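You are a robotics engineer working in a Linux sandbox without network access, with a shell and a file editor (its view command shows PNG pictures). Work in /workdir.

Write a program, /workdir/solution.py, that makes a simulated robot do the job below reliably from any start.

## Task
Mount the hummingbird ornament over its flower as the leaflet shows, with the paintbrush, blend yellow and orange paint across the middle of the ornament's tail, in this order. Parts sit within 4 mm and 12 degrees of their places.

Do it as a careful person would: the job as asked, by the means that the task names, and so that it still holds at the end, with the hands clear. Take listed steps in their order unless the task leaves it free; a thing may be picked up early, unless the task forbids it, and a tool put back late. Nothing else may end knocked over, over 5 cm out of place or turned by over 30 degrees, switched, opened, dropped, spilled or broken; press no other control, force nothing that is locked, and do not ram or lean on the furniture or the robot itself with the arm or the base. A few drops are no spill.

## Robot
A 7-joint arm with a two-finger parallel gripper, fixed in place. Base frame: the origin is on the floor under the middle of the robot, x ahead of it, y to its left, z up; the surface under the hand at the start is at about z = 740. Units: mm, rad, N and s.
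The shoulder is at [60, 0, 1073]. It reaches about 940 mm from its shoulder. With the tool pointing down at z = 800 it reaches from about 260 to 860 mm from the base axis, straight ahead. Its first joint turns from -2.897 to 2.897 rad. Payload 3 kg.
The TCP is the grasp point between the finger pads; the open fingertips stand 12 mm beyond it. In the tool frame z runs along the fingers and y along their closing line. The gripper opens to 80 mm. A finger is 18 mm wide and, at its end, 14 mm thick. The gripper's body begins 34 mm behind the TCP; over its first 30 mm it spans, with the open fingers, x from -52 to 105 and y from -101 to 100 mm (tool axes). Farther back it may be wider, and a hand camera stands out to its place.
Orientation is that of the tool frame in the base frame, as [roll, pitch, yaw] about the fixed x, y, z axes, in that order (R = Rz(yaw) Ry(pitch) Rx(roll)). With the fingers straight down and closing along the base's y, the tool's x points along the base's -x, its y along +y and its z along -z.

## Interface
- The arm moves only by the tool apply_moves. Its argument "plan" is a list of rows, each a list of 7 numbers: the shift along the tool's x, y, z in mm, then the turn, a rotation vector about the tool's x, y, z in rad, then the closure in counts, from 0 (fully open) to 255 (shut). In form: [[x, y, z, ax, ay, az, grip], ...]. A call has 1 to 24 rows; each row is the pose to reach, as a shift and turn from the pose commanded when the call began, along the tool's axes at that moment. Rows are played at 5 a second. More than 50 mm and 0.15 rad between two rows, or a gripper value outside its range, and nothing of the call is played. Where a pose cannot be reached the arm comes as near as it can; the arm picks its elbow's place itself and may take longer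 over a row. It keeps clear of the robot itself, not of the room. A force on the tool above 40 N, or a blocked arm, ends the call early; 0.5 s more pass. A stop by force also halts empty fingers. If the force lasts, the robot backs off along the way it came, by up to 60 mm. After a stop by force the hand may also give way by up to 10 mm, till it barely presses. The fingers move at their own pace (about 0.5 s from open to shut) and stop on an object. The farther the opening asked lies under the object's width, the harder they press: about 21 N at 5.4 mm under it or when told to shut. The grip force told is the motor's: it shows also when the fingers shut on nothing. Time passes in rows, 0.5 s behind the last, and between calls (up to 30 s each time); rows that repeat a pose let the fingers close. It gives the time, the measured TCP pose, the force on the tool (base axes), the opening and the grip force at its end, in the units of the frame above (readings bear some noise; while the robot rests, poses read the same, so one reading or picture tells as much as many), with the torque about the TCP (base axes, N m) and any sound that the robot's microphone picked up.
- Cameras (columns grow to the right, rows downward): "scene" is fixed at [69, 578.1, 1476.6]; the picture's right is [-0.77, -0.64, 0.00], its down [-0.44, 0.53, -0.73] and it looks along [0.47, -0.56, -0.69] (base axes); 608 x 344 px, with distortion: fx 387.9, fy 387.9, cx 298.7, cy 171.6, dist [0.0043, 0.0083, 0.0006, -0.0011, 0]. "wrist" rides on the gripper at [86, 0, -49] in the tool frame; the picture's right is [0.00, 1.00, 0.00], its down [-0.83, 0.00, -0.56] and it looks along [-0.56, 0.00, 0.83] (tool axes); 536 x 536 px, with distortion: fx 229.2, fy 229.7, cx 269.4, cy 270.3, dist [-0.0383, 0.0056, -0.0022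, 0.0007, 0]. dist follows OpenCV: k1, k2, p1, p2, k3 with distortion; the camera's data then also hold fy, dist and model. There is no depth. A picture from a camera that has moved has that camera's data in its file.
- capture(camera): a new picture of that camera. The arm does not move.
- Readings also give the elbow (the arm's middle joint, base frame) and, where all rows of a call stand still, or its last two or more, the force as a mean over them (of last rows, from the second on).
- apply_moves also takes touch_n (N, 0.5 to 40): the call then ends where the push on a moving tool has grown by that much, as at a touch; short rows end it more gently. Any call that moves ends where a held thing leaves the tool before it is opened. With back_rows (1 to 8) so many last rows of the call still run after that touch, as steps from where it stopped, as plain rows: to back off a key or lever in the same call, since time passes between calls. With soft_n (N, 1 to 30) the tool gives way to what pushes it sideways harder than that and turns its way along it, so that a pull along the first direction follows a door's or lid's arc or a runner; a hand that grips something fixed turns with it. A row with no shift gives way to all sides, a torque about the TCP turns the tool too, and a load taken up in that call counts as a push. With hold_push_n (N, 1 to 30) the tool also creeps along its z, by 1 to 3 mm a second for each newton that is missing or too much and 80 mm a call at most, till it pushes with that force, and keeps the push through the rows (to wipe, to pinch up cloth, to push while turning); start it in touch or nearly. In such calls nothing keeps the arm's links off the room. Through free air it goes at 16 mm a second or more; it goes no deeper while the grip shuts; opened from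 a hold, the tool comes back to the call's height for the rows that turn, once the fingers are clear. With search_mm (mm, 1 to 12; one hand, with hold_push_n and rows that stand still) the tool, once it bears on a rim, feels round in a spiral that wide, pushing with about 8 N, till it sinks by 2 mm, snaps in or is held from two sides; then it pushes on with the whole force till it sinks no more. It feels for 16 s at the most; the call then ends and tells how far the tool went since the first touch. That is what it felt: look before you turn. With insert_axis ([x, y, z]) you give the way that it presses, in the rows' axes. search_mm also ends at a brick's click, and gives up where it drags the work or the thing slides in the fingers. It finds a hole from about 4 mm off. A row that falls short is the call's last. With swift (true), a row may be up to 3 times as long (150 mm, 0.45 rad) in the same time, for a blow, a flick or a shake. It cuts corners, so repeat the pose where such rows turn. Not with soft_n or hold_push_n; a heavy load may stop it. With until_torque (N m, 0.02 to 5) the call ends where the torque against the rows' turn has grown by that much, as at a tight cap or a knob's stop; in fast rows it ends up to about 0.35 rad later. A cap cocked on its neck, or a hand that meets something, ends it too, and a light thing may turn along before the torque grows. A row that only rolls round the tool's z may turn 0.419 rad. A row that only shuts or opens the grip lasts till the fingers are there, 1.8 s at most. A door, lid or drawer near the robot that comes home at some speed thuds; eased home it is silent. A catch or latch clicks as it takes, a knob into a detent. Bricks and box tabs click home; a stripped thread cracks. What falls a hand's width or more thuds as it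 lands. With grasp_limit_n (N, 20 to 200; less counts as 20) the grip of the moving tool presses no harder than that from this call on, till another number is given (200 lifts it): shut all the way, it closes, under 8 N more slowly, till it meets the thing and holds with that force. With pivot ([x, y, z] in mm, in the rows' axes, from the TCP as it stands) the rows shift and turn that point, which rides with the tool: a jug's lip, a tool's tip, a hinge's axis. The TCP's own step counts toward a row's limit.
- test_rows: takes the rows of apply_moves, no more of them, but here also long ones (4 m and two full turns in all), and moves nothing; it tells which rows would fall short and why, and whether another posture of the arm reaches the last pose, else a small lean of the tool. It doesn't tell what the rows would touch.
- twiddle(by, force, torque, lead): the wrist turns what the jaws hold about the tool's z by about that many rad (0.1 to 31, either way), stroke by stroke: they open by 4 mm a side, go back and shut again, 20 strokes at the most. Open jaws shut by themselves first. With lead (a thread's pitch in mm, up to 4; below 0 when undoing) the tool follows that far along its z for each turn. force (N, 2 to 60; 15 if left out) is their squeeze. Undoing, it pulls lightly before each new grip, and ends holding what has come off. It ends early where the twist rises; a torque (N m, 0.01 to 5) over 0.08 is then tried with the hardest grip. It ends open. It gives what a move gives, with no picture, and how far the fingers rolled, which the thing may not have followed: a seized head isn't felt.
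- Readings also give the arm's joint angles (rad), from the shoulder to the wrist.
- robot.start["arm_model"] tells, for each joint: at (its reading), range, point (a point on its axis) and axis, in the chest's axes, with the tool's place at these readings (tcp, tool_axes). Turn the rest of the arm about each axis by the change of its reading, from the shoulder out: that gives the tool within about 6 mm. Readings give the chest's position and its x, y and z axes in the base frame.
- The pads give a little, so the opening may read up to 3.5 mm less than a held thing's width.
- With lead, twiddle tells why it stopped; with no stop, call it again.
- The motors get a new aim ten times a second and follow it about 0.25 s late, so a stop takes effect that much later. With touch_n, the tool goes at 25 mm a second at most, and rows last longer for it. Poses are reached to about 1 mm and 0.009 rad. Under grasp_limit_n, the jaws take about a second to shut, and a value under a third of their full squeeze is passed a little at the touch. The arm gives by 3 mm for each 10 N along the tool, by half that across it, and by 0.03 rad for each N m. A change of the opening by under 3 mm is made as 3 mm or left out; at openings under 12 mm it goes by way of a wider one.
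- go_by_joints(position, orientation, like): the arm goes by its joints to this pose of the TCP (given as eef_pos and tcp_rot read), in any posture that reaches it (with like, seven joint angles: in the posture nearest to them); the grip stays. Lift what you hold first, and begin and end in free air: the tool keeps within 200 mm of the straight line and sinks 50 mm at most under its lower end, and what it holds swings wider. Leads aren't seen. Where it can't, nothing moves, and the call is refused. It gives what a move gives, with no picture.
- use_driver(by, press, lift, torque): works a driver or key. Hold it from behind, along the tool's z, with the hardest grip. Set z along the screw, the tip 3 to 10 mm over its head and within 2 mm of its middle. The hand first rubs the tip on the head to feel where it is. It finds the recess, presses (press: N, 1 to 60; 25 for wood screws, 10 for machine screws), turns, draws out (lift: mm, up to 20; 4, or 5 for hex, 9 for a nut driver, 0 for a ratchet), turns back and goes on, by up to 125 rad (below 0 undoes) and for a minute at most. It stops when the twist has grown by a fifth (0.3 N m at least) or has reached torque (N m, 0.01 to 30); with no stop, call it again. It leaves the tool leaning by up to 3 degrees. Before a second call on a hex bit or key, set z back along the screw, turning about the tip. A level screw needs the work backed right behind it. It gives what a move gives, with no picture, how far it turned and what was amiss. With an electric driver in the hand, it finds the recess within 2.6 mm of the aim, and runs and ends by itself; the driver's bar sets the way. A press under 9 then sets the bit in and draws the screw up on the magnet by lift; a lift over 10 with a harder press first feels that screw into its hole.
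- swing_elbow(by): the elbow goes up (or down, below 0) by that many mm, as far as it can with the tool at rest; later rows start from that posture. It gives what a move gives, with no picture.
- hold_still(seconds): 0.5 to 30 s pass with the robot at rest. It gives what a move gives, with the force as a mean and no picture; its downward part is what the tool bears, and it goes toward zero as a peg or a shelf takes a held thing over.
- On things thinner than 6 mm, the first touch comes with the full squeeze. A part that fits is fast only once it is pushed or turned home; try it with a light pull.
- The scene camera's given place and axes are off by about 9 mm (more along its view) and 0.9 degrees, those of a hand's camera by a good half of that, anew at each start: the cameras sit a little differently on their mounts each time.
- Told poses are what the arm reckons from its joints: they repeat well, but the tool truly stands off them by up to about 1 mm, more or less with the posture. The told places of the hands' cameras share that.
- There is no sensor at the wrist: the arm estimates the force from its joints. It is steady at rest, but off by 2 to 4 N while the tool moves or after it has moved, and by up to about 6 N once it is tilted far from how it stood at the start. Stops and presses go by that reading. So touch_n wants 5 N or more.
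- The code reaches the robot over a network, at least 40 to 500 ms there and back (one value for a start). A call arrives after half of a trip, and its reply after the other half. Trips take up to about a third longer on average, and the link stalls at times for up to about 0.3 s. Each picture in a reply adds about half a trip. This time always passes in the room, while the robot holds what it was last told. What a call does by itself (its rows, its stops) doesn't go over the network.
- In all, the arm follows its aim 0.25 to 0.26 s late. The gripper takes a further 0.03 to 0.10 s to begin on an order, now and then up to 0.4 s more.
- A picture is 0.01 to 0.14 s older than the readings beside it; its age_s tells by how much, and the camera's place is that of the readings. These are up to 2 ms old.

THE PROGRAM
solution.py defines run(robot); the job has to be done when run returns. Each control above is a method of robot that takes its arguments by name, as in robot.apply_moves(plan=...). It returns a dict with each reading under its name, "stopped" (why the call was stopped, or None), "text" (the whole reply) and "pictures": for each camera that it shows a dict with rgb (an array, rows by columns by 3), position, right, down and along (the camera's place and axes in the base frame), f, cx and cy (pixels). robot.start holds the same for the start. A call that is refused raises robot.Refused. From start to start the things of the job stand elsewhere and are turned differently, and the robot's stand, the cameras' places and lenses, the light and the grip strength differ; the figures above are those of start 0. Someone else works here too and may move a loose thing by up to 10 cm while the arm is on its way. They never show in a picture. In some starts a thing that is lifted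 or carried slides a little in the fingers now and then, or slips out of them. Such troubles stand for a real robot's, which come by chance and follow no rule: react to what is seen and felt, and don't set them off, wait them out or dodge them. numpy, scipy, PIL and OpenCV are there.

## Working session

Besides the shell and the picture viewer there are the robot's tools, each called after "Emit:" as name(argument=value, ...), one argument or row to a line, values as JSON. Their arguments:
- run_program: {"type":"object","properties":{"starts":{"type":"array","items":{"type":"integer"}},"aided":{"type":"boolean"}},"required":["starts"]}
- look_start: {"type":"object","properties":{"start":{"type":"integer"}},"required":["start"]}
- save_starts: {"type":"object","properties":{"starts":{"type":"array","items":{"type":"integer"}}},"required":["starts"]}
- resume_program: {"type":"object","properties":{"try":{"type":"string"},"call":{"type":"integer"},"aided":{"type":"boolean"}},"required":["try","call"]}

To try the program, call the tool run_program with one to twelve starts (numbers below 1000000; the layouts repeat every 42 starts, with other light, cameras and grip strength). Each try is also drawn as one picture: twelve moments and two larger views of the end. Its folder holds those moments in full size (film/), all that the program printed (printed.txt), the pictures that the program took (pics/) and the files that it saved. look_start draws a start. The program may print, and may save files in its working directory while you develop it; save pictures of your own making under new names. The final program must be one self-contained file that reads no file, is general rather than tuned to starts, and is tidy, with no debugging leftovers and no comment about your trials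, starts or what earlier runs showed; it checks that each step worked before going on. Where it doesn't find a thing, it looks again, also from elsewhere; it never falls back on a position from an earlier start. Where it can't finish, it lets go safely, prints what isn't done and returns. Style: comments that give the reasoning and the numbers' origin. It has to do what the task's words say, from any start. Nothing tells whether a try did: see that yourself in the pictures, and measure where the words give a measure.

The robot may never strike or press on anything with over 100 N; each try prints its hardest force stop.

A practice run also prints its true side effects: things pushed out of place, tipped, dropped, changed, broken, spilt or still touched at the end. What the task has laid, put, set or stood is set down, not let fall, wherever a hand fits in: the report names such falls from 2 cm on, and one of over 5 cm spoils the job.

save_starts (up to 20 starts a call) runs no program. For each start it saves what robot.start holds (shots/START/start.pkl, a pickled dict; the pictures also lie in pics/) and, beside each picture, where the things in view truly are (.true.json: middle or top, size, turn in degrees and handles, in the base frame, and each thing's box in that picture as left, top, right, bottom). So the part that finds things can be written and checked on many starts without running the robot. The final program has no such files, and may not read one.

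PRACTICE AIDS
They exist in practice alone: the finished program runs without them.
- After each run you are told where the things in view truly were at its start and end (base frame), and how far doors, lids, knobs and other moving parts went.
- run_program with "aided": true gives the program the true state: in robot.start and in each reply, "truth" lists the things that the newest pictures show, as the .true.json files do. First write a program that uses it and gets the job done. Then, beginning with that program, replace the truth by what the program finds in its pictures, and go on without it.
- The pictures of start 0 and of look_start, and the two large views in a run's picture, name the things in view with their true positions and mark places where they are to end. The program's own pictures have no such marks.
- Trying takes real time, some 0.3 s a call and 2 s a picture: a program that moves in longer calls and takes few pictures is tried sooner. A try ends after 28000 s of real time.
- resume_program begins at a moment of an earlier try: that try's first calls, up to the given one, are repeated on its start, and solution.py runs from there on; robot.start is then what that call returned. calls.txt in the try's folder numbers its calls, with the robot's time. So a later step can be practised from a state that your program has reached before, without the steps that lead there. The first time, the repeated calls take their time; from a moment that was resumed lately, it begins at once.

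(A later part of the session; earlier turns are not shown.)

```bash
cd /workdir && cat src/75_job.py src/80_mount.py src/90_run.py
```

```text
# ---------------------------------------------------------------------------------------------
# Looking for things
# ---------------------------------------------------------------------------------------------

class Finder:
    def __init__(self, robot):
        self.arm = Arm(robot)
        self.scene = Scene(robot.start["pictures"]["scene"]["position"])
        self.held = self.grasp = self.grip = None       # grip: the held thing's pose in the tool frame
        self.lost_at = {}

    def room(self):
        points, gap = self.scene.cloud(), self.arm.gap
        load = (SHAPES[self.held], self.grip) if self.held else None
        return lambda T: clearance(T, gap, points, load)

    def go(self, T):
        self.arm.go(T, self.room())

    def load(self, view):
        return [(SHAPES[self.held], view.tool @ self.grip)] if self.held else []

    def look(self):
        view = self.arm.look()
        if view.mount.calibrated:
            self.scene.watch(view, self.load(view))
        return view

    def look_aside(self, view):
        """Blanks the held thing out of a view that is to be searched for others."""
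        for shape, T in self.load(view):
            view.unhidden()[cv2.dilate(view.silhouette(shape.pieces, T), np.ones((9, 9), np.uint8)) > 0] = 0
        return view

    def look_at(self, target, distance=170, tilt=10, side=0):
        """A picture from as near to the given distance and angles (degrees) as the arm gets."""
        outward, options = heading(target - SHOULDER), []
        for a, t, extra in itertools.product(range(-180, 180, 15), range(0, 80, 10), (0, 40, 90, 160)):
            T = self.arm.aimed_at(target, distance + extra, outward + a * DEG, t * DEG)
            options.append((abs(wrap((a - side) * DEG)) + abs(t - tilt) / 40 + extra / 80 + strain(T), T))
        room = self.room()
        for cost, T in sorted(options, key=lambda option: option[0]):
            if cost < 10 and room(T) > 22 and find_route(self.arm.pose, T, room):
                self.go(T)
                return self.look_aside(self.look())
        raise Setback("no place to look from")

    def overview(self):
        """Pictures of the whole table, taken from high above all things."""
        azimuth = heading(self.arm.pose[:3, 3] - SHOULDER)
        first = apply(shift(SHOULDER[0], 0, TABLE) @ turn(azimuth * Z), 470 * X)
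        self.go(self.arm.aimed_at(first, 480, azimuth, 10 * DEG))
        views, visited = [self.look_aside(self.arm.look())], [first]
        while True:
            targets = [target for target in survey_targets(Evidence(views))
                       if np.linalg.norm(visited - target[0], axis=1).min() > 60]
            if not targets:
                return views
            place, azimuth, tilt = min(targets, key=lambda t: np.linalg.norm(t[0] - visited[-1]))
            visited.append(place)
            T = self.arm.aimed_at(place, 420, azimuth, tilt)
            if self.room()(T) > 30:
                self.go(T)
                views.append(self.look_aside(self.arm.look()))

    def get_bearings(self):
        """Charts the table, calibrates the hand camera on the plinth, and charts it again."""
        scene, views = self.scene, self.overview()
        scene.chart(views)
        for name in ("leaflet", "plinth"):
            if name not in scene.poses:
                raise Setback(f"the {name} is not to be seen")
        scene.add_wall()
        close = [self.look_at(scene.middle("plinth") + 10 * Z, *angles) for angles in [
            (220, 20, -60), (150, 10, -90), (150, 45, 0), (150, 10, 90), (160, 40, 60)]]
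        T = scene.poses["plinth"]
        wide = [view for view in views
                if sample(view.unhidden(), view.project(apply(T, PLINTH.corners))).min() > 0.9]
        # From far to near, since the camera's error shifts the nearest pictures most.
        T, _ = calibrate(wide + close[:1], PLINTH, T)
        T, support = calibrate(wide + close, PLINTH, T)
        if support < 0.7:
            self.arm.mount.error = np.eye(4)
            raise Setback("the hand camera could not be calibrated")
        self.arm.mount.calibrated = True
        scene.chart(views + close)
        scene.note("plinth", T)

    def find(self, name):
        """Gets a thing's pose from close pictures: at its last place, then all over the table."""
        scene, shape = self.scene, SHAPES[name]
        near = scene.middle(name) if name in scene.poses else self.lost_at.pop(name, None)
        for _ in range(3):
            views = []
            for tilt, side in [] if near is None else [(15, 0), (40, 60), (40, -60)]:
                views.append(self.look_at(near, 175, tilt, side))
                T, quality = self.refit(name, views)
                if quality < 0.8:
                    T, quality = max((T, quality), scene.seek(name, views, near, 200), key=lambda e: e[1])
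                if quality > GOOD:
                    near = apply(T, shape.middle)
                    # One picture does for a thing that stands; the others have to be triangulated.
                    if len(views) == 3 or (quality > 0.75 and (len(views) == 2 or self.stands(name, T))):
                        scene.note(name, T)
                        return
            T, quality = scene.seek(name, self.overview())
            near = apply(T, shape.middle) if quality > GOOD - 0.15 else None
        raise Setback(f"the {name} is not to be found")

    @staticmethod
    def stands(name, T):
        return name in ALWAYS_FLAT or (name not in ("bird", "brush") and upright(T) and T[2, 3] < TABLE + 7)

    def refit(self, name, views):
        """Refines a known pose; one view cannot tell height and tilt, so it leaves them."""
        T = self.scene.poses.get(name)
        if T is None:
            return None, 0.0
        freedom = FLAT if len(views) == 1 or self.stands(name, T) else FREE
        return settle(Evidence(views, self.scene.known(name)), SHAPES[name], T, freedom, views)


# ---------------------------------------------------------------------------------------------
# Taking and putting down. A use is a function that gives the cost of a grasp for the step that
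# follows the taking; inf where that grasp will not do.
# ---------------------------------------------------------------------------------------------

class Handler(Finder):
    def fetch(self, name, use):
        """Takes a thing in a way that suits the use. Where it lies so that no such grasp is to be
        had, it is first put down nearer, or nearer to upright."""
        for _ in range(5):
            self.find(name)
            options = self.grasp_options(name)
            best, choice = 10, None
            for cost, grasp in options:
                if grasp.cost < MOVING_ONLY and cost < best and (total := cost + use(grasp)) < best:
                    best, choice = total, grasp
            if choice is not None:
                return self.take(name, choice)
            if options:
                self.move(name, options, use)
            else:
                self.make_room(name)
        raise Setback(f"the {name} cannot be held as it has to be")

    def grasp_options(self, name, *ignored):
        """The grasps that can be had of a thing as it lies, (cost, grasp), the cheapest first."""
        T, shape, points = self.scene.poses[name], SHAPES[name], self.scene.cloud(name, *ignored)
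        options = [(grasp.cost + pose_cost(T @ entry(grasp), grasp, points), grasp)
                   for grasp in grasps_of(shape) + skew_grasps_of(shape)]
        return sorted((option for option in options if option[0] < math.inf), key=lambda option: option[0])

    def move(self, name, options, use):
        grasp, T = self.plan_resting(name, options, use)
        self.take(name, grasp)
        self.put_down(T)

    def make_room(self, name):
        """Moves away another of the loose parts, if that is what keeps the hand from a thing."""
        for other in SEATS:
            if other in self.scene.poses and other not in self.scene.mounted + [name] and self.grasp_options(name, other):
                self.find(other)
                return self.move(other, self.grasp_options(other), lambda grasp: 0.0)
        raise Setback(f"the hand cannot get at the {name}")

    def free_places(self, name, count=3):
        """Clear places on the table where the arm is nimble, the nearest to the plinth first."""
        scene = self.scene
        places = grid(range(-700, 701, 25), range(-700, 701, 25), TABLE)
        radius = np.linalg.norm((places - SHOULDER)[:, :2], axis=1)
        keep = (np.abs(radius - 520) < 140) & scene.on_table(places, 110) & (np.abs(np.arctan2(
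            places[:, 1], places[:, 0])) < 110 * DEG)
        places, radius = places[keep], radius[keep]
        room = KDTree(scene.cloud(name)[:, :2]).query(places[:, :2])[0] - SHAPES[name].radius
        costs = (np.linalg.norm(places - scene.poses["plinth"][:3, 3], axis=1) / 5 + np.abs(radius - 520) / 3
                 - np.minimum(room, 110) + 1000 * (room < 20))
        chosen = []
        for _ in range(count):
            chosen.append(places[costs.argmin()])
            costs[np.linalg.norm(places - chosen[-1], axis=1) < 100] = math.inf
        return chosen

    def plan_resting(self, name, options, use):
        """Picks one of the options (cost, grasp), and a pose on the table to put the thing in.
        Best is one from which it can be taken for the use; else it should end nearer upright."""
        shape, points = SHAPES[name], self.scene.cloud(name)
        useful = [grasp for grasp in grasps_of(shape) if grasp.cost < 1 and use(grasp) < 10]
        plans = []
        for stance in stances_of(shape):
            holds = [(cost, grasp) for cost, grasp in options if fits_over_table(stance.pose @ grasp.tool, grasp)]
            if holds:
                onward = [grasp for grasp in useful if fits_over_table(stance.rest @ grasp.tool, grasp)]
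                cost = 0.3 * stance.fall + (0 if onward else 6 - 2 * stance.rest[2, 2])
                plans.append((cost, stance, holds[:12], onward[::1 + len(onward) // 12]))
        best, choice, places = math.inf, None, self.free_places(name)
        for least, stance, holds, onward in sorted(plans, key=lambda plan: plan[0]):
            for place, yaw in itertools.product(places, YAWS[::3]):
                if least + holds[0][0] >= best:
                    break
                spot = shift(*place[:2]) @ yaw
                cost, grasp = min(((cost + pose_cost(spot @ stance.pose @ grasp.tool, grasp, points), grasp)
                                   for cost, grasp in holds), key=lambda option: option[0])
                if onward and stance.fall == 0 and least + cost < best:
                    cost += min([5] + [pose_cost(spot @ stance.pose @ g.tool, g, points) for g in onward])
                if least + cost < best:
                    best, choice = least + cost, (grasp, spot @ stance.pose)
        if choice is None:
            raise Setback(f"no way to move the {name}")
        return choice

    def take(self, name, grasp):
        arm, scene = self.arm, self.scene
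        planned = scene.poses[name]
        arm.set_gap(grasp.opening)
        self.go(planned @ entry(grasp) @ shift(z=-APPROACH))
        view = self.look()
        T, quality = self.refit(name, [view])
        distance, angle = difference(T, planned)
        if quality < GOOD - 0.1 or distance > 8 or angle > 12 * DEG:
            raise Setback(f"the {name} is not where it was")
        scene.note(name, T)
        goal = scene.poses[name] @ entry(grasp)
        way = line(view.tool, goal @ shift(z=-30), 8) + line(goal @ shift(z=-30), goal, 3)
        arm.play(way, view.tool, touch_n=8)
        if difference(arm.pose, goal)[0] > 3:
            arm.slide(arm.pose @ shift(z=-30))
            raise Setback(f"the fingers met something on their way to the {name}")
        # Closing centres the part between the pads and lines it up with them; the rest of the
        # arm's error stays in the grip.
        error = inverse(goal) @ arm.look().tool
        arm.set_gap(0, grasp_limit_n=GRIP_FORCE)
        self.grip = inverse(grasp.tool @ shift(error[0, 3], 0, error[2, 3]) @ turn(rotvec(error)[1] * Y))
        self.held, self.grasp = name, grasp
        del scene.poses[name]
        if not max(grasp.width - 5, EMPTY) < arm.gap < grasp.width + 3.5:
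            self.let_go()
            raise Setback(f"the fingers did not close on the {name}")
        self.lift(20)

    def lift(self, guided):
        """Straight up: slowly over the length that a seat may guide it, then till it is clear."""
        start, room = self.arm.pose, self.room()
        top = next((h for h in range(int(guided) + 20, 100, 10) if room(shift(z=h) @ start) > 10), guided + 20)
        slow_end = shift(z=guided) @ start
        if not self.arm.play(line(start, slow_end, 3) + line(slow_end, shift(z=top) @ start, 8)):
            raise Setback(f"the {self.held} did not come up")

    def check_grip(self, view, height=None):
        """Sees how the held thing sits in the fingers now."""
        if self.arm.gap < EMPTY:
            raise Setback(f"the {self.held} has slipped out")
        grip, quality = HeldPart(view, SHAPES[self.held], self.grip, self.scene.known()).fit(height)
        if quality < 0.45:
            raise Regrip(f"the {self.held} is not as it should be in the fingers")
        self.grip = grip

    def put_down(self, T):
        """Lowers the held thing into a pose till it touches, and lets go."""
        arm = self.arm
        self.go(shift(z=30) @ T @ inverse(self.grip))
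        view = self.look()
        try:
            self.check_grip(view)
        except Regrip:
            pass        # however it sits, the touch ends the way down
        goal = T @ inverse(self.grip)
        if height_of(HAND_BOXES, goal) < 2:
            goal = shift(z=-30) @ view.tool
        # The way ends 3 mm low, or where the fingertips would meet the table.
        low = shift(z=-min(3.0, height_of(finger_boxes(self.grasp.opening), goal) - 0.5)) @ goal
        over = shift(z=12) @ low
        arm.play(line(view.tool, over, 4) + line(over, low, 1), view.tool, touch_n=5.5)
        self.let_go()

    def lay_aside(self, use):
        name = self.held
        self.put_down(self.plan_resting(name, [(0.0, self.present_grasp())], use)[1])

    def present_grasp(self):
        return self.grasp._replace(tool=inverse(self.grip))

    def let_go(self):
        """Opens the fingers and draws the hand back along them."""
        arm = self.arm
        self.scene.note(self.held, arm.pose @ self.grip)
        self.held = None
        arm.set_gap(self.grasp.opening)
        start = arm.pose
        arm.play(line(start, start @ shift(z=-20), 4) + line(start @ shift(z=-20), start @ shift(z=-APPROACH), 9),
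                 touch_n=12)

    def take_stock(self):
        """After a setback: if the fingers are empty, the thing lies somewhere below them."""
        self.arm.wait()
        if self.held and self.arm.gap < EMPTY:
            self.lost_at[self.held] = np.r_[(self.arm.pose @ self.grip)[:2, 3], TABLE]
            self.held = None
        if self.room()(self.arm.pose) < 10:
            self.arm.slide(shift(z=25) @ self.arm.pose, 4, touch_n=10)


# ---------------------------------------------------------------------------------------------
# Mounting the parts
# ---------------------------------------------------------------------------------------------

HOVER = 12.0        # from this high the camera sees under the part to the mouth of its seat
# The seats have 1 mm of play, so tries 0.8 mm apart leave no gap. The tries reach farther along
# the camera's view, where a picture tells least.
TRIES = sorted(grid(np.arange(-3, 4) * 0.8, np.arange(-2, 3) * 0.8, 0), key=lambda p: math.hypot(p[0], 1.4 * p[1]))


class Assembler(Handler):
    def seat_pose(self, name):
        """Where a part belongs. Its holder's measured pose gives the place, the plinth the turn."""
        seat = SEATS[name]
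        T = self.scene.poses[seat.holder] @ seat.place
        return T if seat.holder == "plinth" else pose(T[:3, 3], (self.seat_pose(seat.holder) @ seat.place)[:3, :3])

    def tool_at(self, name, way, height):
        return self.seat_pose(name) @ shift(z=height) @ way @ inverse(self.grip)

    def height_over_seat(self, name, way):
        return (self.arm.pose @ self.grip @ inverse(way))[2, 3] - self.seat_pose(name)[2, 3]

    def ways_in(self, name, grasp, points, margin=2.0):
        """How a part can be mounted with a grasp, the cheapest first: (cost, turn, height of the
        release). The palm may meet the stem before a leaf is down; the leaf then slides the rest."""
        ways, seat = [], SEATS[name]
        for way in seat.turns:
            T = self.seat_pose(name) @ way @ grasp.tool
            if T[2, 2] > 0.1 or clearance(shift(z=seat.travel + HOVER + 10) @ T, grasp.width, points) < margin + 2:
                ways.append((math.inf, way, 0))
                continue
            ways.append(min(((pose_cost(shift(z=early) @ T, grasp, points, margin) + 0.05 * early, way, early)
                             for early in ((0, 3, 6, 9, 12) if SHAPES[name] is LEAF else (0,))),
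                            key=lambda option: option[0]))
        if name == "flower":
            # Its eight petals do not tell how its square socket lies, so two turns are needed.
            pairs = [[a, b] for a, b in zip(ways, ways[1:] + ways[:1])]
            return sorted(min(pairs, key=lambda pair: pair[0][0] + pair[1][0]), key=lambda option: -option[0])
        return [min(ways, key=lambda option: option[0])]

    def mounting_use(self, name):
        points, costs = self.scene.cloud(name), {}

        def use(grasp):
            key = grasp.tool.tobytes()
            if key not in costs:
                costs[key] = self.ways_in(name, grasp, points)[0][0]
            return costs[key]

        return use

    def sight_plinth(self, view):
        scene = self.scene
        T, support = fit([view], PLINTH, scene.poses["plinth"], (3, 3, 0, 0, 0, 0.05),
                         hidden_by=scene.known("plinth") + self.load(view), reaches=(8, 5, 3, 2, 2))
        if support > 0.55:
            scene.note("plinth", T)
        return support > 0.55

    def sight_mounted(self, name, views, spread):
        """Fits a part near its seat; returns its pose and the share of its outline that is seen."""
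        hiding = self.scene.known(name) + self.load(views[-1])
        return fit(views, SHAPES[name], self.seat_pose(name), spread, hidden_by=hiding, reaches=(6, 4, 3, 2, 2))

    def sight_holder(self, name, view):
        """Updates plinth and holder from the picture that also shows the held part, so that the
        camera's remaining error is the same for both."""
        holder = SEATS[name].holder
        if not self.sight_plinth(view):
            self.find("plinth")
            raise Setback("the plinth was not where it had been")
        if holder != "plinth":
            # Post and stem have 1 mm of play in their holes, and may lean within it.
            T, support = self.sight_mounted(holder, [view], (0.5, 0.5, 0, 0.015, 0.015, 0.03))
            if support > 0.5:
                self.scene.poses[holder] = T
            else:
                self.confirm(holder)
                raise Setback(f"the {holder} was not to be seen under the {name}")

    def align(self, name, way):
        """Brings the held part over the mouth of its seat; returns the tool's pose."""
        for _ in range(5):
            view = self.look()
            self.check_grip(view)
            self.sight_holder(name, view)
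            goal = self.tool_at(name, way, SEATS[name].travel + HOVER)
            distance, angle = difference(view.tool @ self.grip, goal @ self.grip)
            if distance < 1.2 and angle < 1.5 * DEG:
                return view.tool
            if min(map(self.room(), line(view.tool, goal, 8))) < 2:
                raise Regrip(f"the {name} has turned too far in the fingers")
            self.arm.slide(goal, 4, view.tool)
        raise Setback(f"the {name} could not be lined up")

    def try_mouth(self, name, way, offset, origin):
        """Lowers the part through the mouth of its seat. If it meets the rim, it comes back up
        and the height of that touch is returned."""
        arm, travel = self.arm, SEATS[name].travel
        over, inside = (pose(offset) @ self.tool_at(name, way, travel + h) for h in (2.5, -4.5))
        # At 0.8 mm a row, the arm's lag adds only some 3 N to a touch.
        arm.play(line(origin, over, 2.5, 0.06) + line(over, inside, 0.8), origin, touch_n=6)
        if arm.gap < EMPTY:
            raise Setback(f"the {name} has slipped out")
        height = self.height_over_seat(name, way) - travel
        if height < -3:
            return None
        arm.slide(shift(z=3) @ arm.pose, 1.5)
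        return height

    def enter(self, name, ways):
        """Finds the seat's mouth by eye, and where that misses, by feel; returns the way that fits."""
        arm, travel = self.arm, SEATS[name].travel
        self.go(self.tool_at(name, ways[0][1], travel + HOVER + 10))
        for offsets in (TRIES[:1], TRIES[:5], TRIES[5:13]):
            for _, way, early in ways:
                origin = self.align(name, way)
                for offset in offsets:
                    sight = turn(heading(apply(origin, arm.mount.told[:3, 3]) - origin[:3, 3]) * Z)
                    touch = self.try_mouth(name, way, apply(sight, offset), origin)
                    if touch is None:
                        return way, early
                    view = arm.look()
                    origin = view.tool
                    # The touch tells how far from the camera the part is, which no picture does.
                    felt = (arm.pose @ self.grip)[2, 3] - touch if abs(touch) < 2.5 else None
                    self.check_grip(view, felt if len(offsets) == 1 else None)
                arm.slide(shift(z=HOVER - 3) @ arm.pose, 4)
        raise Regrip(f"the {name} does not find its seat")

    def push_home(self, name, way, early):
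        """Straight down, as the seat now guides the part: till it bears, or to the release height."""
        for force in (7, 12):
            left = self.height_over_seat(name, way)
            if left > early + 2.5:
                self.arm.slide(shift(z=(early or -5) - left) @ self.arm.pose, 1.5, touch_n=force)

    def confirm(self, name):
        """Looks whether a part sits in its seat. If not, it and what rests on it count as loose."""
        scene, views = self.scene, []
        for side in (None, 70, -70):
            views.append(self.look() if side is None else
                         self.look_at(apply(self.seat_pose(name), SHAPES[name].middle), 150, 50, side))
            if not self.sight_plinth(views[-1]):
                views.pop()
                continue
            T, support = self.sight_mounted(name, views, (0.6, 0.6, 3, 0.03, 0.03, 0.1))
            distance, angle = difference(T, self.seat_pose(name))
            if support > 0.55 and distance < 3 and angle < 9 * DEG:
                scene.poses[name] = self.seat_pose(name)
                scene.mounted += [name] * (name not in scene.mounted)
                return
        scene.poses[name] = T if views and support > 0.55 else self.seat_pose(name)
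        scene.mounted = [part for part in scene.mounted if name not in (part, SEATS[part].holder)]
        raise Setback(f"the {name} does not sit in its place")

    def mount(self, name):
        if self.held not in (None, name):
            self.lay_aside(self.mounting_use(self.held))
        if self.held is None:
            self.fetch(name, self.mounting_use(name))
        try:
            ways = self.ways_in(name, self.present_grasp(), self.scene.cloud(), 0.3)
            if ways[0][0] == math.inf:
                raise Regrip(f"the {name} cannot be mounted as it is held")
            way, early = self.enter(name, ways)
        except Regrip:
            self.lay_aside(self.mounting_use(name))
            raise
        self.push_home(name, way, early)
        self.let_go()
        self.confirm(name)


def run(robot):
    job = Assembler(robot)
    job.get_bearings()
    for _ in range(14):
        missing = [name for name in SEATS if name not in job.scene.mounted]
        if not missing:
            break
        try:
            job.mount(missing[0])
        except Setback as why:
            print("SETBACK", why)
            job.take_stock()
    job.look_at(job.scene.middle("plinth") + 60 * Z, 200, 50)
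```

```bash
cd /workdir && cat dev/trace.py dev/res.py dev/ld.py dev/v3.py dev/v4.py dev/h4.py dev/x1.py; head -c 1500 dev/state.py; ls runs/014_start0 runs/014_start0/pics | head -40
```

```text
import pickle,time
LOG=[]; TAG=['survey']; T0=time.time()
np.set_printoptions(precision=2,suppress=True,linewidth=170)
TN={'leaflet':'leaflet','plinth':'slate plinth','block':'drying block','post':'oak post','stem':'flower stem','dish':'paint dish','rest':'brush rest','brush':'paintbrush','flower':'clay flower','lower leaf':'clay leaf','upper leaf':'clay leaf','bird':'hummingbird ornament'}
JOB=[None]
def f6(T): return f"{T[:3,3].round(2).tolist()} {(rotvec(T)/DEG).round(1).tolist()}"
class Spy:
    def __init__(s,r): s.r=r; s.n=0; s.start=r.start; s.Refused=r.Refused
    def __getattr__(s,k):
        f=getattr(s.r,k)
        def g(**kw):
            s.n+=1; r=f(**kw)
            if k=='capture':
                j=JOB[0]
                if kw['camera']=='wrist' and j: LOG.append(dict(tag=TAG[0],n=s.n,pic=r['pictures']['wrist'],last={k:x for k,x in j.arm.reading.items() if k not in('pictures','truth')},truth=r.get('truth'),poses=dict(j.scene.poses),held=j.held,grip=j.grip,error=j.arm.mount.error.copy(),told=j.arm.mount.told.copy(),mounted=list(j.scene.mounted),table=None if j.scene.table is None else j.scene.table.points[j.scene.table.vertices],fixtures=j.scene.fixtures,colour=j.arm.mount.table_colour,extra={k:(tuple(x) if k=='grasp' and x else x) for k,x in vars(j).items() if k in('grasp','home')}))
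            else:
                o={a:b for a,b in kw.items() if a not in('plan','position','orientation','like','insert_axis')}
                if 'grasp_limit_n' in o or 'hold_push_n' in o or (r['stopped'] and ('as much as was asked' not in r['stopped'] or TAG[0][:6]!='insert')) or 'out of reach' in r['text']:
                    print(f"    #{s.n} {k if k!='apply_moves' else len(kw['plan'])} {o} -> z{r['eef_pos'][2]:.1f} gap{r['finger_gap']} F{r['contact_force']} {str(r['stopped'])[:70] if r['stopped'] else ''}"+(' OUT OF REACH' if 'out of reach' in r['text'] else '')+(' | '+r['text'].split('\n')[0][:260] if 'search_mm' in kw else ''))
            return r
        return g
def wrapm(cls,name,before=None,after=None):
    f=getattr(cls,name)
    def g(self,*a,**k):
        x=before(self,*a,**k) if before else None
        r=f(self,*a,**k)
        if after: after(self,r,x,*a,**k)
        return r
    setattr(cls,name,g)
def terr(name,T):
    ts=[t for t in (LOG[-1]['truth'] or []) if t['name']==TN[name]]
    if not ts: return ''
    c=apply(T,SHAPES[name].middle); t=min(ts,key=lambda t:np.linalg.norm(c-t['centre']))
    return f"truth d{(c-t['centre']).round(1).tolist()} yaw{t['yaw']} tilt{t['tilt']} z{t['foot_top_z']}"
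def tag(t): TAG[0]=t
wrapm(Finder,'__init__',after=lambda s,r,x,rob: JOB.__setitem__(0,s))
wrapm(Finder,'overview',before=lambda s: (tag('survey'),print('  overview p',len(LOG))),after=lambda s,r,x: tag('plinth'))
wrapm(Finder,'get_bearings',after=lambda s,r,x: print('bearings',len(LOG),'cam',f6(s.arm.mount.error),'missing',[n for n in SHAPES if n not in s.scene.poses]))
wrapm(Finder,'find',before=lambda s,n,*a: tag('find '+n),after=lambda s,r,x,n,*a: print(f'found {n} p{len(LOG)-1}',s.scene.middle(n).round(0).tolist(),f'tilt {math.acos(min(1,s.scene.poses[n][2,2]))/DEG:.0f}',terr(n,s.scene.poses[n])))
wrapm(Handler,'take',before=lambda s,n,g: (tag('take '+n),print(f'  take {n} #{s.arm.robot.n} at',g.tool[:3,3].round(1).tolist(),'z',g.tool[:3,2].round(2).tolist(),'y',g.tool[:3,1].round(2).tolist())))
wrapm(Handler,'put_down',before=lambda s,T: (tag('put '+s.held),print(f'  PUT DOWN {s.held} #{s.arm.robot.n}',f6(T))))
Q=[0]
wrapm(HeldPart,'fit',after=lambda s,r,x,*a: Q.__setitem__(0,r[1]))
def gl(s,x,v,*a):
    d=s.grip@inverse(x); print(f'    grip p{len(LOG)-1} q{Q[0]:.2f}',d[[0,2],3].round(1).tolist(),round(rotvec(d)[1]/DEG,1),terr(s.held,v.tool@s.grip),'felt' if a and a[0] else '')
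wrapm(Handler,'check_grip',before=lambda s,*a: s.grip,after=lambda s,r,x,*a: gl(s,x,*a))
wrapm(Assembler,'enter',before=lambda s,n,w: (tag('insert '+n),print(f'  insert {n} #{s.arm.robot.n}',[(round(c,1),e) for c,_,e in w])))
wrapm(Assembler,'sight_plinth',before=lambda s,v: s.scene.poses['plinth'],after=lambda s,r,x,v: (not r or difference(x,s.scene.poses['plinth'])[0]>1.5) and print('    PLINTH',r,f6(inverse(x)@s.scene.poses['plinth'])))
wrapm(Assembler,'sight_mounted',after=lambda s,r,x,n,*a: print(f'    sight {n} p{len(LOG)-1} {r[1]:.2f}',f6(inverse(s.seat_pose(n))@r[0]),terr(n,r[0]) if TAG[0][:4]=='conf' else ''))
wrapm(Assembler,'try_mouth',after=lambda s,r,x,n,w,o,*a: print(f'    try #{s.arm.robot.n}',o[:2].round(1).tolist(),'IN' if r is None else f'rim {r:.1f}'))
wrapm(Assembler,'push_home',after=lambda s,r,x,n,w,e: print(f'    home at {s.height_over_seat(n,w):.1f} F{s.arm.force[2]}'))
wrapm(Assembler,'confirm',before=lambda s,n: tag('confirm '+n))
wrapm(Scene,'watch',before=lambda s,*a: dict(s.poses),after=lambda s,r,x,*a: [print('    WATCH moved',n,round(difference(x[n],s.poses[n])[0])) for n in x if x[n] is not s.poses[n]])
_run=run
def run(robot):
    try: _run(Spy(robot))
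    finally:
        pickle.dump(LOG,open('log.pkl','wb')); print('pictures',len(LOG),'real',round(time.time()-T0),'robot',JOB[0].arm.reading['time_s'])
# res.py RUN CALL -> dev/state.py: what the program knew at the last picture before that call
__name__='x'
exec(open('/workdir/dev/v3.py').read())
import base64,zlib
V=load2(sys.argv[1]); call=int(sys.argv[2])
later=[v for v in V if v.l['n']>call]; l=(later[0] if later else V[-1]).l
if 'table' in V[-1].l: table,fix=V[-1].l['table'],V[-1].l['fixtures']
else:
    S=Scene((69,578,1476)); S.table=table_outline(Evidence(V[:13])); S.poses=dict(l['poses']); S.add_wall(); table,fix=S.table.points[S.table.vertices],S.fixtures
st=dict(poses={k:T.tolist() for k,T in l['poses'].items()},mounted=l['mounted'],held=l['held'],grip=None if l['grip'] is None else l['grip'].tolist(),error=l['error'].tolist(),told=l['told'].tolist(),table=table.tolist(),fixtures=fix.round().tolist(),colour=V[0].mount.table_colour.tolist(),extra=l.get('extra'))
print('state of call',l['n'],'held',l['held'],'mounted',l['mounted'])
open('dev/state.py','w').write(f'''
import base64,zlib
STATE=pickle.loads(zlib.decompress(base64.b64decode({base64.b64encode(zlib.compress(pickle.dumps(st)))!r})))
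def restored(cls,robot):
    S=STATE; robot.start=dict(robot.start); robot.start['pictures']={{'wrist':robot.r.capture(camera='wrist')['pictures']['wrist'],'scene':{{'position':(69,578,1476)}}}}
    job=cls(robot); s,m=job.scene,job.arm.mount
    s.poses={{k:np.array(T) for k,T in S['poses'].items()}}; s.mounted=S['mounted']; s.table=ConvexHull(S['table']); s.fixtures=np.array(S['fixtures'])
    m.error,m.told,m.calibrated,m.table_colour=np.array(S['error']),np.array(S['told']),True,np.array(S['colour'])
    job.arm.closure=255 if S['held'] else int(round(255*(1-min(80,job.arm.gap)/80)))
    if S['held']: job.held,job.grip=S['held'],np.array(S['grip'])
    if S['extra']:
        for k,x in S['extra'].items(): setattr(job,k,Grasp(*x) if k=='grasp' and x else x)
    return job
''')
import sys,pickle,glob,re,time,json
sys.path.insert(0,'/workdir/dev')
from mont import mont
for f in sorted(glob.glob('/workdir/src/[1-8]*.py')): exec(compile(open(f).read(),f,'exec'))
np.set_printoptions(precision=2,suppress=True,linewidth=170)
def tcp(last): return pose(last['eef_pos'],Rotation.from_euler('xyz',last['tcp_rot']).as_matrix())
def loadlog(path):
    L=pickle.load(open(path+'/log.pkl','rb'))
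    m=Mount(pose((86,0,-49),Rotation.from_euler('xyz',[-34.2,0,90],degrees=True).as_matrix()))
    V=[]
    for l in L:
        v=View(l['pic'],m,l['last']['finger_gap']); v.tag=l['tag']; v.truth=l.get('truth'); v.last=l['last']; V.append(v)
    return V
def truthof(V,name):
    for v in V:
        for t in v.truth or []:
            if t['name']==name: return t
def tpose(t): return shift(t['centre'][0],t['centre'][1],t['foot_top_z'][0])@turn(t['yaw']*DEG*Z)
def draw(v,items,c=None,r=90,s=3,txt=''):
    if c is None: c=v.project(apply(items[0][1],items[0][0].middle))
    x0,y0=int(c[0]-r),int(c[1]-r)
    im=cv2.warpAffine(np.ascontiguousarray(v.rgb[...,::-1]),np.float32([[s,0,-x0*s],[0,s,-y0*s]]),(int(2*r*s),)*2,flags=cv2.INTER_CUBIC)
    for k,(sh,T) in enumerate(items):
        p,n=outline(v,sh,T,spacing=2.5)
        for u in v.project(apply(T,p)): cv2.circle(im,(int(round((u[0]-x0)*s*8)),int(round((u[1]-y0)*s*8))),6,[(255,0,255),(0,255,255),(255,255,0),(0,0,255)][k%4],-1,cv2.LINE_AA,3)
    im=np.ascontiguousarray(im[::-1,::-1]); cv2.putText(im,txt,(4,16),0,0.5,(0,0,255),1,cv2.LINE_AA)
    return im
def calrun(run,verbose=True):
    V=loadlog('runs/'+run); m=V[0].mount
    S=np.array([inverse(tcp(v.last))@v.told for v in V]); m.told=pose(S[:,:3,3].mean(0),Rotation.from_matrix(S[:,:3,:3]).mean().as_matrix())
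    T0=tpose(truthof(V,'slate plinth'))
    P=[v for v in V if v.tag=='plinth']+[v for v in V if v.tag=='survey' and (sample(v.unhidden(),v.project(apply(T0,PLINTH.corners)))>0.9).all()]
    T,s=calibrate(P,PLINTH,T0); m.calibrated=True
    if verbose: print(run,len(P),round(s,2),m.error[:3,3],rotvec(m.error)/DEG,(inverse(T0)@T)[:3,3],rotvec(inverse(T0)@T)/DEG)
    return V
def shapefit(make,p0,groups,spread,reaches=(5,4,4,3,3,2,2,2),prior=3.0,pervw=0.3):
    """make(p)->(pieces,marks); groups: list of [views,T]"""
    p=np.array(p0,float); NP=len(p); spread=np.array(spread,float)
    def flat(p):
        pc,mk=make(p); return [np.asarray(a,float) for a in list(pc)+list(mk)],len(pc)
    allv=[(v,g) for g,(vs,_) in enumerate(groups) for v in vs]; Ts=[T for _,T in groups]; E=np.zeros((len(allv),3))
    for reach in reaches:
        base,npc=flat(p); D=[flat(p+1e-3*e)[0] for e in np.eye(NP)]
        MS=[np.concatenate([b[:,:,None]]+[((d[k]-b)/1e-3)[:,:,None] for d in D],2) for k,b in enumerate(base)]
        n=NP+6*len(groups)+3*len(allv); H=np.zeros((n,n)); gr=np.zeros(n); R=[]
        for k,(v,g) in enumerate(allv):
            T=shift(*E[k])@Ts[g]
            rims=[rim(v.project(apply(T,m[:,:,0])),m.reshape(len(m),-1),1.5) for m in MS]
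            own=np.concatenate([np.full(len(r[0]),j) for j,r in enumerate(rims)]); M=np.vstack([r[0] for r in rims]).reshape(-1,3,NP+1); N=np.vstack([r[1] for r in rims])
            px=v.project(apply(T,M[:,:,0])); o=px+1.5*N; keep=sample(v.unhidden(),px)>0.99
            for j,(_,_,(s,f)) in enumerate(rims[:npc]): keep&=(own==j)|(own>=npc)|((o@s.T-f).max(1)>0)
            M,N,px=M[keep],N[keep],px[keep]; off,ok=find_edges(v,px,N,reach); M,N,px,off=M[ok],N[ok],px[ok],off[ok]
            P=M[:,:,0]; J3=np.stack([((v.project(apply(T,P+1e-3*e))-px)*N).sum(1)/1e-3 for e in np.eye(3)],1)
            J=np.zeros((len(P),n)); J[:,:NP]=np.einsum('ni,nij->nj',J3,M[:,:,1:]); J[:,NP+6*g:NP+6*g+6]=np.c_[J3,np.cross(P,J3)]
            o=NP+6*len(groups)+3*k; J[:,o:o+3]=J3@T[:3,:3].T
            w=1/(1+(off/(0.25*reach))**2); H+=(J.T*w)@J; gr+=(J.T*w)@off; R.append(off)
        pr=np.r_[np.full(NP,1/prior**2),np.tile(1/np.maximum(spread,1e-5)**2,len(groups)),np.full(3*len(allv),1/pervw**2*4)]
        cur=np.r_[p-p0,np.zeros(6*len(groups)),E.ravel()]
        d=np.linalg.solve(H+np.diag(pr),gr-pr*cur); p+=d[:NP]
        for g in range(len(groups)): Ts[g]=Ts[g]@twist(d[NP+6*g:])
        E+=d[NP+6*len(groups):].reshape(-1,3); R=np.concatenate(R)
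    print('resid',round(np.median(abs(R)),2),round((abs(R)<1).mean(),2),'p',np.round(p,1).tolist())
    sh=Shape(*make(p)); return p,sh,Ts,[(v,shift(*E[k])@Ts[g]) for k,(v,g) in enumerate(allv)]
exec(open('/workdir/dev/ld.py').read())
# v3 run idx,idx,... [radius scale cols]: logged pictures with the overlay of what the program believed just after each
def load2(run):
    L=pickle.load(open('runs/'+run+'/log.pkl','rb')); V=[]
    for k,l in enumerate(L):
        n=L[min(k+1,len(L)-1)]; m=Mount(L[-1]['told']); m.error=L[-1]['error']; m.calibrated=True; m.table_colour=V[0].mount.table_colour if V else L[-1].get('colour')
        v=View(l['pic'],m,l['last']['finger_gap']); v.tag=l['tag']; v.truth=l.get('truth'); v.last=l['last']; v.l=l; v.n=n
        if not V: chroma(v)
        V.append(v)
    return V
if __name__=='__main__':
    V=load2(sys.argv[1]); ims=[]; r=int(sys.argv[3]) if len(sys.argv)>3 else 200; s=float(sys.argv[4]) if len(sys.argv)>4 else 1.2
    for k in sys.argv[2].split(','):
        raw=k.endswith('r'); k=int(k.rstrip('r')); v=V[k]
        n=v.n if v.n['held']==v.l['held'] else v.l
        items=[(SHAPES[a],T) for a,T in n['poses'].items() if a!='leaflet' and apply(inverse(v.camera),T[:3,3])[2]>30]
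        if n['held']: items=[(SHAPES[n['held']],v.tool@n['grip'])]+items
        ims.append(draw(v,[] if raw else items,c=(268,int(sys.argv[6]) if len(sys.argv)>6 else 300),r=r,s=s,txt=f'{k} {v.tag}'))
    mont(ims,'dev/a.png',int(sys.argv[5]) if len(sys.argv)>5 else 3,1)
# v4 RUN idx,.. name x,y,z [radius scale cols]: crops about a point of a thing
__name__='x'
exec(open('/workdir/dev/v3.py').read())
V=load2(sys.argv[1]); name=sys.argv[3]; p=np.array(eval(sys.argv[4]),float); r=int(sys.argv[5]); s=float(sys.argv[6]); ims=[]
for k in sys.argv[2].split(','):
    raw=k.endswith('r'); k=int(k.rstrip('r')); v=V[k]; T=v.n['poses'].get(name,v.l['poses'].get(name))
    if T is None: T=v.tool@v.n['grip']
    ims.append(draw(v,[] if raw else [(SHAPES[name],T)],c=v.project(apply(T,p)),r=r,s=s,txt=f'{k} {v.tag}'))
mont(ims,'dev/a.png',int(sys.argv[7]),1)
__name__='x'
exec(open('/workdir/dev/v3.py').read())
ims=[]
for run,k in [('014_start0',22),('014_start0',44),('014_start0',61),('014_start5',22),('014_start5',16),('014_start0',86),('014_start5',65),('014_start5',43)]:
    V=load2(run); v=V[k]; sh=SHAPES[v.l['held']]
    im=draw(v,[(sh,v.tool@v.l['grip']),(sh,v.tool@v.n['grip'])],c=(268,385),r=115,s=2,txt=f'{run[-6:]} {k}')
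    m=cv2.warpAffine(v.unhidden(),np.float32([[2,0,-(268-115)*2],[0,2,-(385-115)*2]]),(460,460))[::-1,::-1]
    e=cv2.Canny((m*255).astype(np.uint8),50,100); im[e>0]=(0,0,255); ims.append(im[:,70:390])
mont(ims,'dev/a.png',4,1.2)

def brush_pose(job, tip, azimuth, pitch):
    """tool pose with the brush's tip at a point, pointing pitch below level towards azimuth"""
    B = shift(*tip) @ turn(azimuth * Z) @ turn(pitch * Y) @ shift(*-BRUSH_TIP)
    return B @ inverse(job.grip)
def best_az(job, tips, pitch, but):
    pts=job.scene.cloud(*but); out=[]
    for a in range(0,360,15):
        Ts=[brush_pose(job,t,a*DEG,pitch) for t in tips]
        c=min(clearance(T,10,pts) for T in Ts)
        if c>8: out.append((max(strain(posture(T)[0]) for T in Ts)+0.1*np.abs(posture(Ts[0])[0]-job.arm.joints).max(),a))
    print('azimuths',[(round(c,2),a) for c,a in out]); return min(out)[1]*DEG
def tr(name):
    return [(t['centre'],t['yaw'],t['tilt'],t['foot_top_z']) for t in LOG[-1]['truth'] if t['name']==TN[name]]
def _run(robot):
    job=restored(Assembler,robot); s=job.scene; arm=job.arm
    s.poses['bird']=shift(z=-4)@s.poses['bird']; tag('bird')
    tail=apply(s.poses['bird'],(-25,0,36))
    vs=[job.look_at(tail,120,t,a) for t,a in [(10,0),(40,90)]]
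    T,q=settle(Evidence(vs,s.known('bird')),BIRD,s.poses['bird'],FREE,vs); print('bird',q,f6(inverse(s.poses['plinth'])@T),tr('bird')); s.poses['bird']=T
    s.poses['brush']=shift(609,-210,753.5)@turn(-146*DEG*Z)
    job.find('brush'); job.find('dish'); home=s.poses['brush']; print('brush',f6(home))
    g,_=job.choose_grasp('brush',lambda g:(0.3*(1-g.tool[0,2]),None)); print(g)
    job.take('brush',g)
    pitch=50*DEG
    for colour in ('yellow',):
        tag('dip '+colour); p=apply(s.poses['dish'],(*PAINTS[colour],0))
        az=best_az(job,[p+4*Z],pitch,['dish']); job.go(brush_pose(job,p+40*Z,az,pitch))
        for h in (20,10,7,5.5,4,2.5,20):
            arm.slide(brush_pose(job,p+h*Z,az,pitch),2); v=job.look(); print('h',h,len(LOG)-1,arm.force,tr('brush'),arm.reading['text'][-150:].replace('\n','|') if h==2.5 else '')
        job.check_grip(v)
    tag('paint'); tail=apply(s.poses['bird'],(-25,0,36.3))
    az=best_az(job,[tail],pitch,['bird']); job.go(brush_pose(job,tail+40*Z,az,pitch)); job.check_grip(job.look())
    for h in (8,5,3,1.5,0,-1.5):
        arm.slide(brush_pose(job,tail+h*Z,az,pitch),2); v=job.look(); print('h',h,len(LOG)-1,arm.force,tr('brush'),tr('bird'))
        arm.slide(brush_pose(job,tail+25*Z,az,pitch),5); v=job.look()
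    job.check_grip(v)

import base64,zlib
STATE=pickle.loads(zlib.decompress(base64.b64decode(b'eJy13XuUnHV9x/Egt5FDqxyCxcvBAalQigh0FbHoLIgMsBQGIZ4gsiaQZTcaNmOSZcOyzCQbrhoRISwIchovpVhEUUGQerp7UEFbVDxFvLTg4I2AclFKRQXSTTbP5/OI7/konlOOf+Tsa75Pfs/zzP5+b/+BVdtc/ql75mz+55x1e6/dtrl0+cDydZv+uP2SgYWnLxlYse6UdXvP/K8+dcOO9dGPr9u5XnvsV9/cc2Xz8fqcLf/Ue9838f2pp+89dmDz52b5sWJgbulzC//izEvq//KZzZ/TT/WH2uPF5y545cZN/3T53B8MDAys3a65ZPHwiiEt9qoDrv/+5+vvmFnsM8ff/oX5d5QWseakpfd9aMc9tyx2M3+9GFhS+tx+Gz/7k3kvPK/bYh/bvMRnZhZbnV3En77YbU9dsvS09xRrrd370l8es2T3R+q1Ryvbn3T1ecvLa/3NwfO2nrxxdq2zvKwYeLT0ueZf77Bt+8Sn/x8e7DaLFi/XY5256b8969/2u6U+9YG9/uvr7ZNuKy1h4rRd73jT3L02X7o2y7cUAzf7c9OLfn3viWt3mcpL3erPeazbLBtY7q/rYxufvO11H3ttfWrxJ7a97F3XnFxa6upvXnPnuVu9anaps3xkMXBgaanvPevLb7yws80ff6rPe6k7jDSbA8uqm37FtOBv3XPnkYff3jfznp+9dsPyjatLC171st4zfrjPXbMLnuV2MXBM6XMnX7LuO/vv3Mxf2Y1/1rOd2Rj8bE9f+o2LTv7IA5uu+OBdX/zRbvVac5/LVx+0R3vmG3vhvROdw7fe8tu18dGzf7h2/szAhd/9yKe2/Xm9NvTloSPu3+6weu9Re1z84XfedsLsLQ394GX9275ivD7V3P3+gz+4cJ9NF/7ZLmeeUJ1Zau/zXuryFQNnaKlXr/r2dfv/9NKZKz59a23BvJ/WaxOHPPPWV975uZmlzt3toIXv/tGWpT552rd3W7RyZmCXre4869X316euPfRFf3lCz5316deuPOrZhy5/8+znrn3lhgP2uPsr9alzr55z0c1Dx85c+NeP3nv9W37w5yx1hyVLR5/7Nbjq5k9ef/SlT27auQ7Y5p4HflGvnfrpH48/dNyimQXvPFFdd97QlgU/dcGbHzn9P2cGrln9+IYTX16f+uj8Cy66uu+r9en9/+as1kGf3vK5jx53yJ033f7pmd+DB2979Qv22XHmwr874sbK1ffOLHjqkZdN79Ht60IL3u70zSvWYn/2gltu3Wn3J+pTDx78QGunZ5rlp7trb+XLc3eZfcEPHti4c/7knPrUTzc+fHtj3Q2lp3vgoWtumnvQVbOf+/hR49sf/4Vv16eunPPbG55Yc3Hp6V70ovdvv/fn3/58vginLl626E/6zr7/mI3XPrH4j39ne780vXzXn//R7+runs/014_start0:
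calls.txt
film
film.png
log.pkl
pics
printed.txt
solution.py

runs/014_start0/pics:
000_scene.json
000_scene.png
000_wrist.json
000_wrist.png
002_wrist.json
002_wrist.png
004_wrist.json
004_wrist.png
007_wrist.json
007_wrist.png
009_wrist.json
009_wrist.png
012_wrist.json
012_wrist.png
014_wrist.json
014_wrist.png
017_wrist.json
017_wrist.png
021_wrist.json
021_wrist.png
024_wrist.json
024_wrist.png
026_wrist.json
026_wrist.png
029_wrist.json
029_wrist.png
031_wrist.json
031_wrist.png
034_wrist.json
034_wrist.png
```

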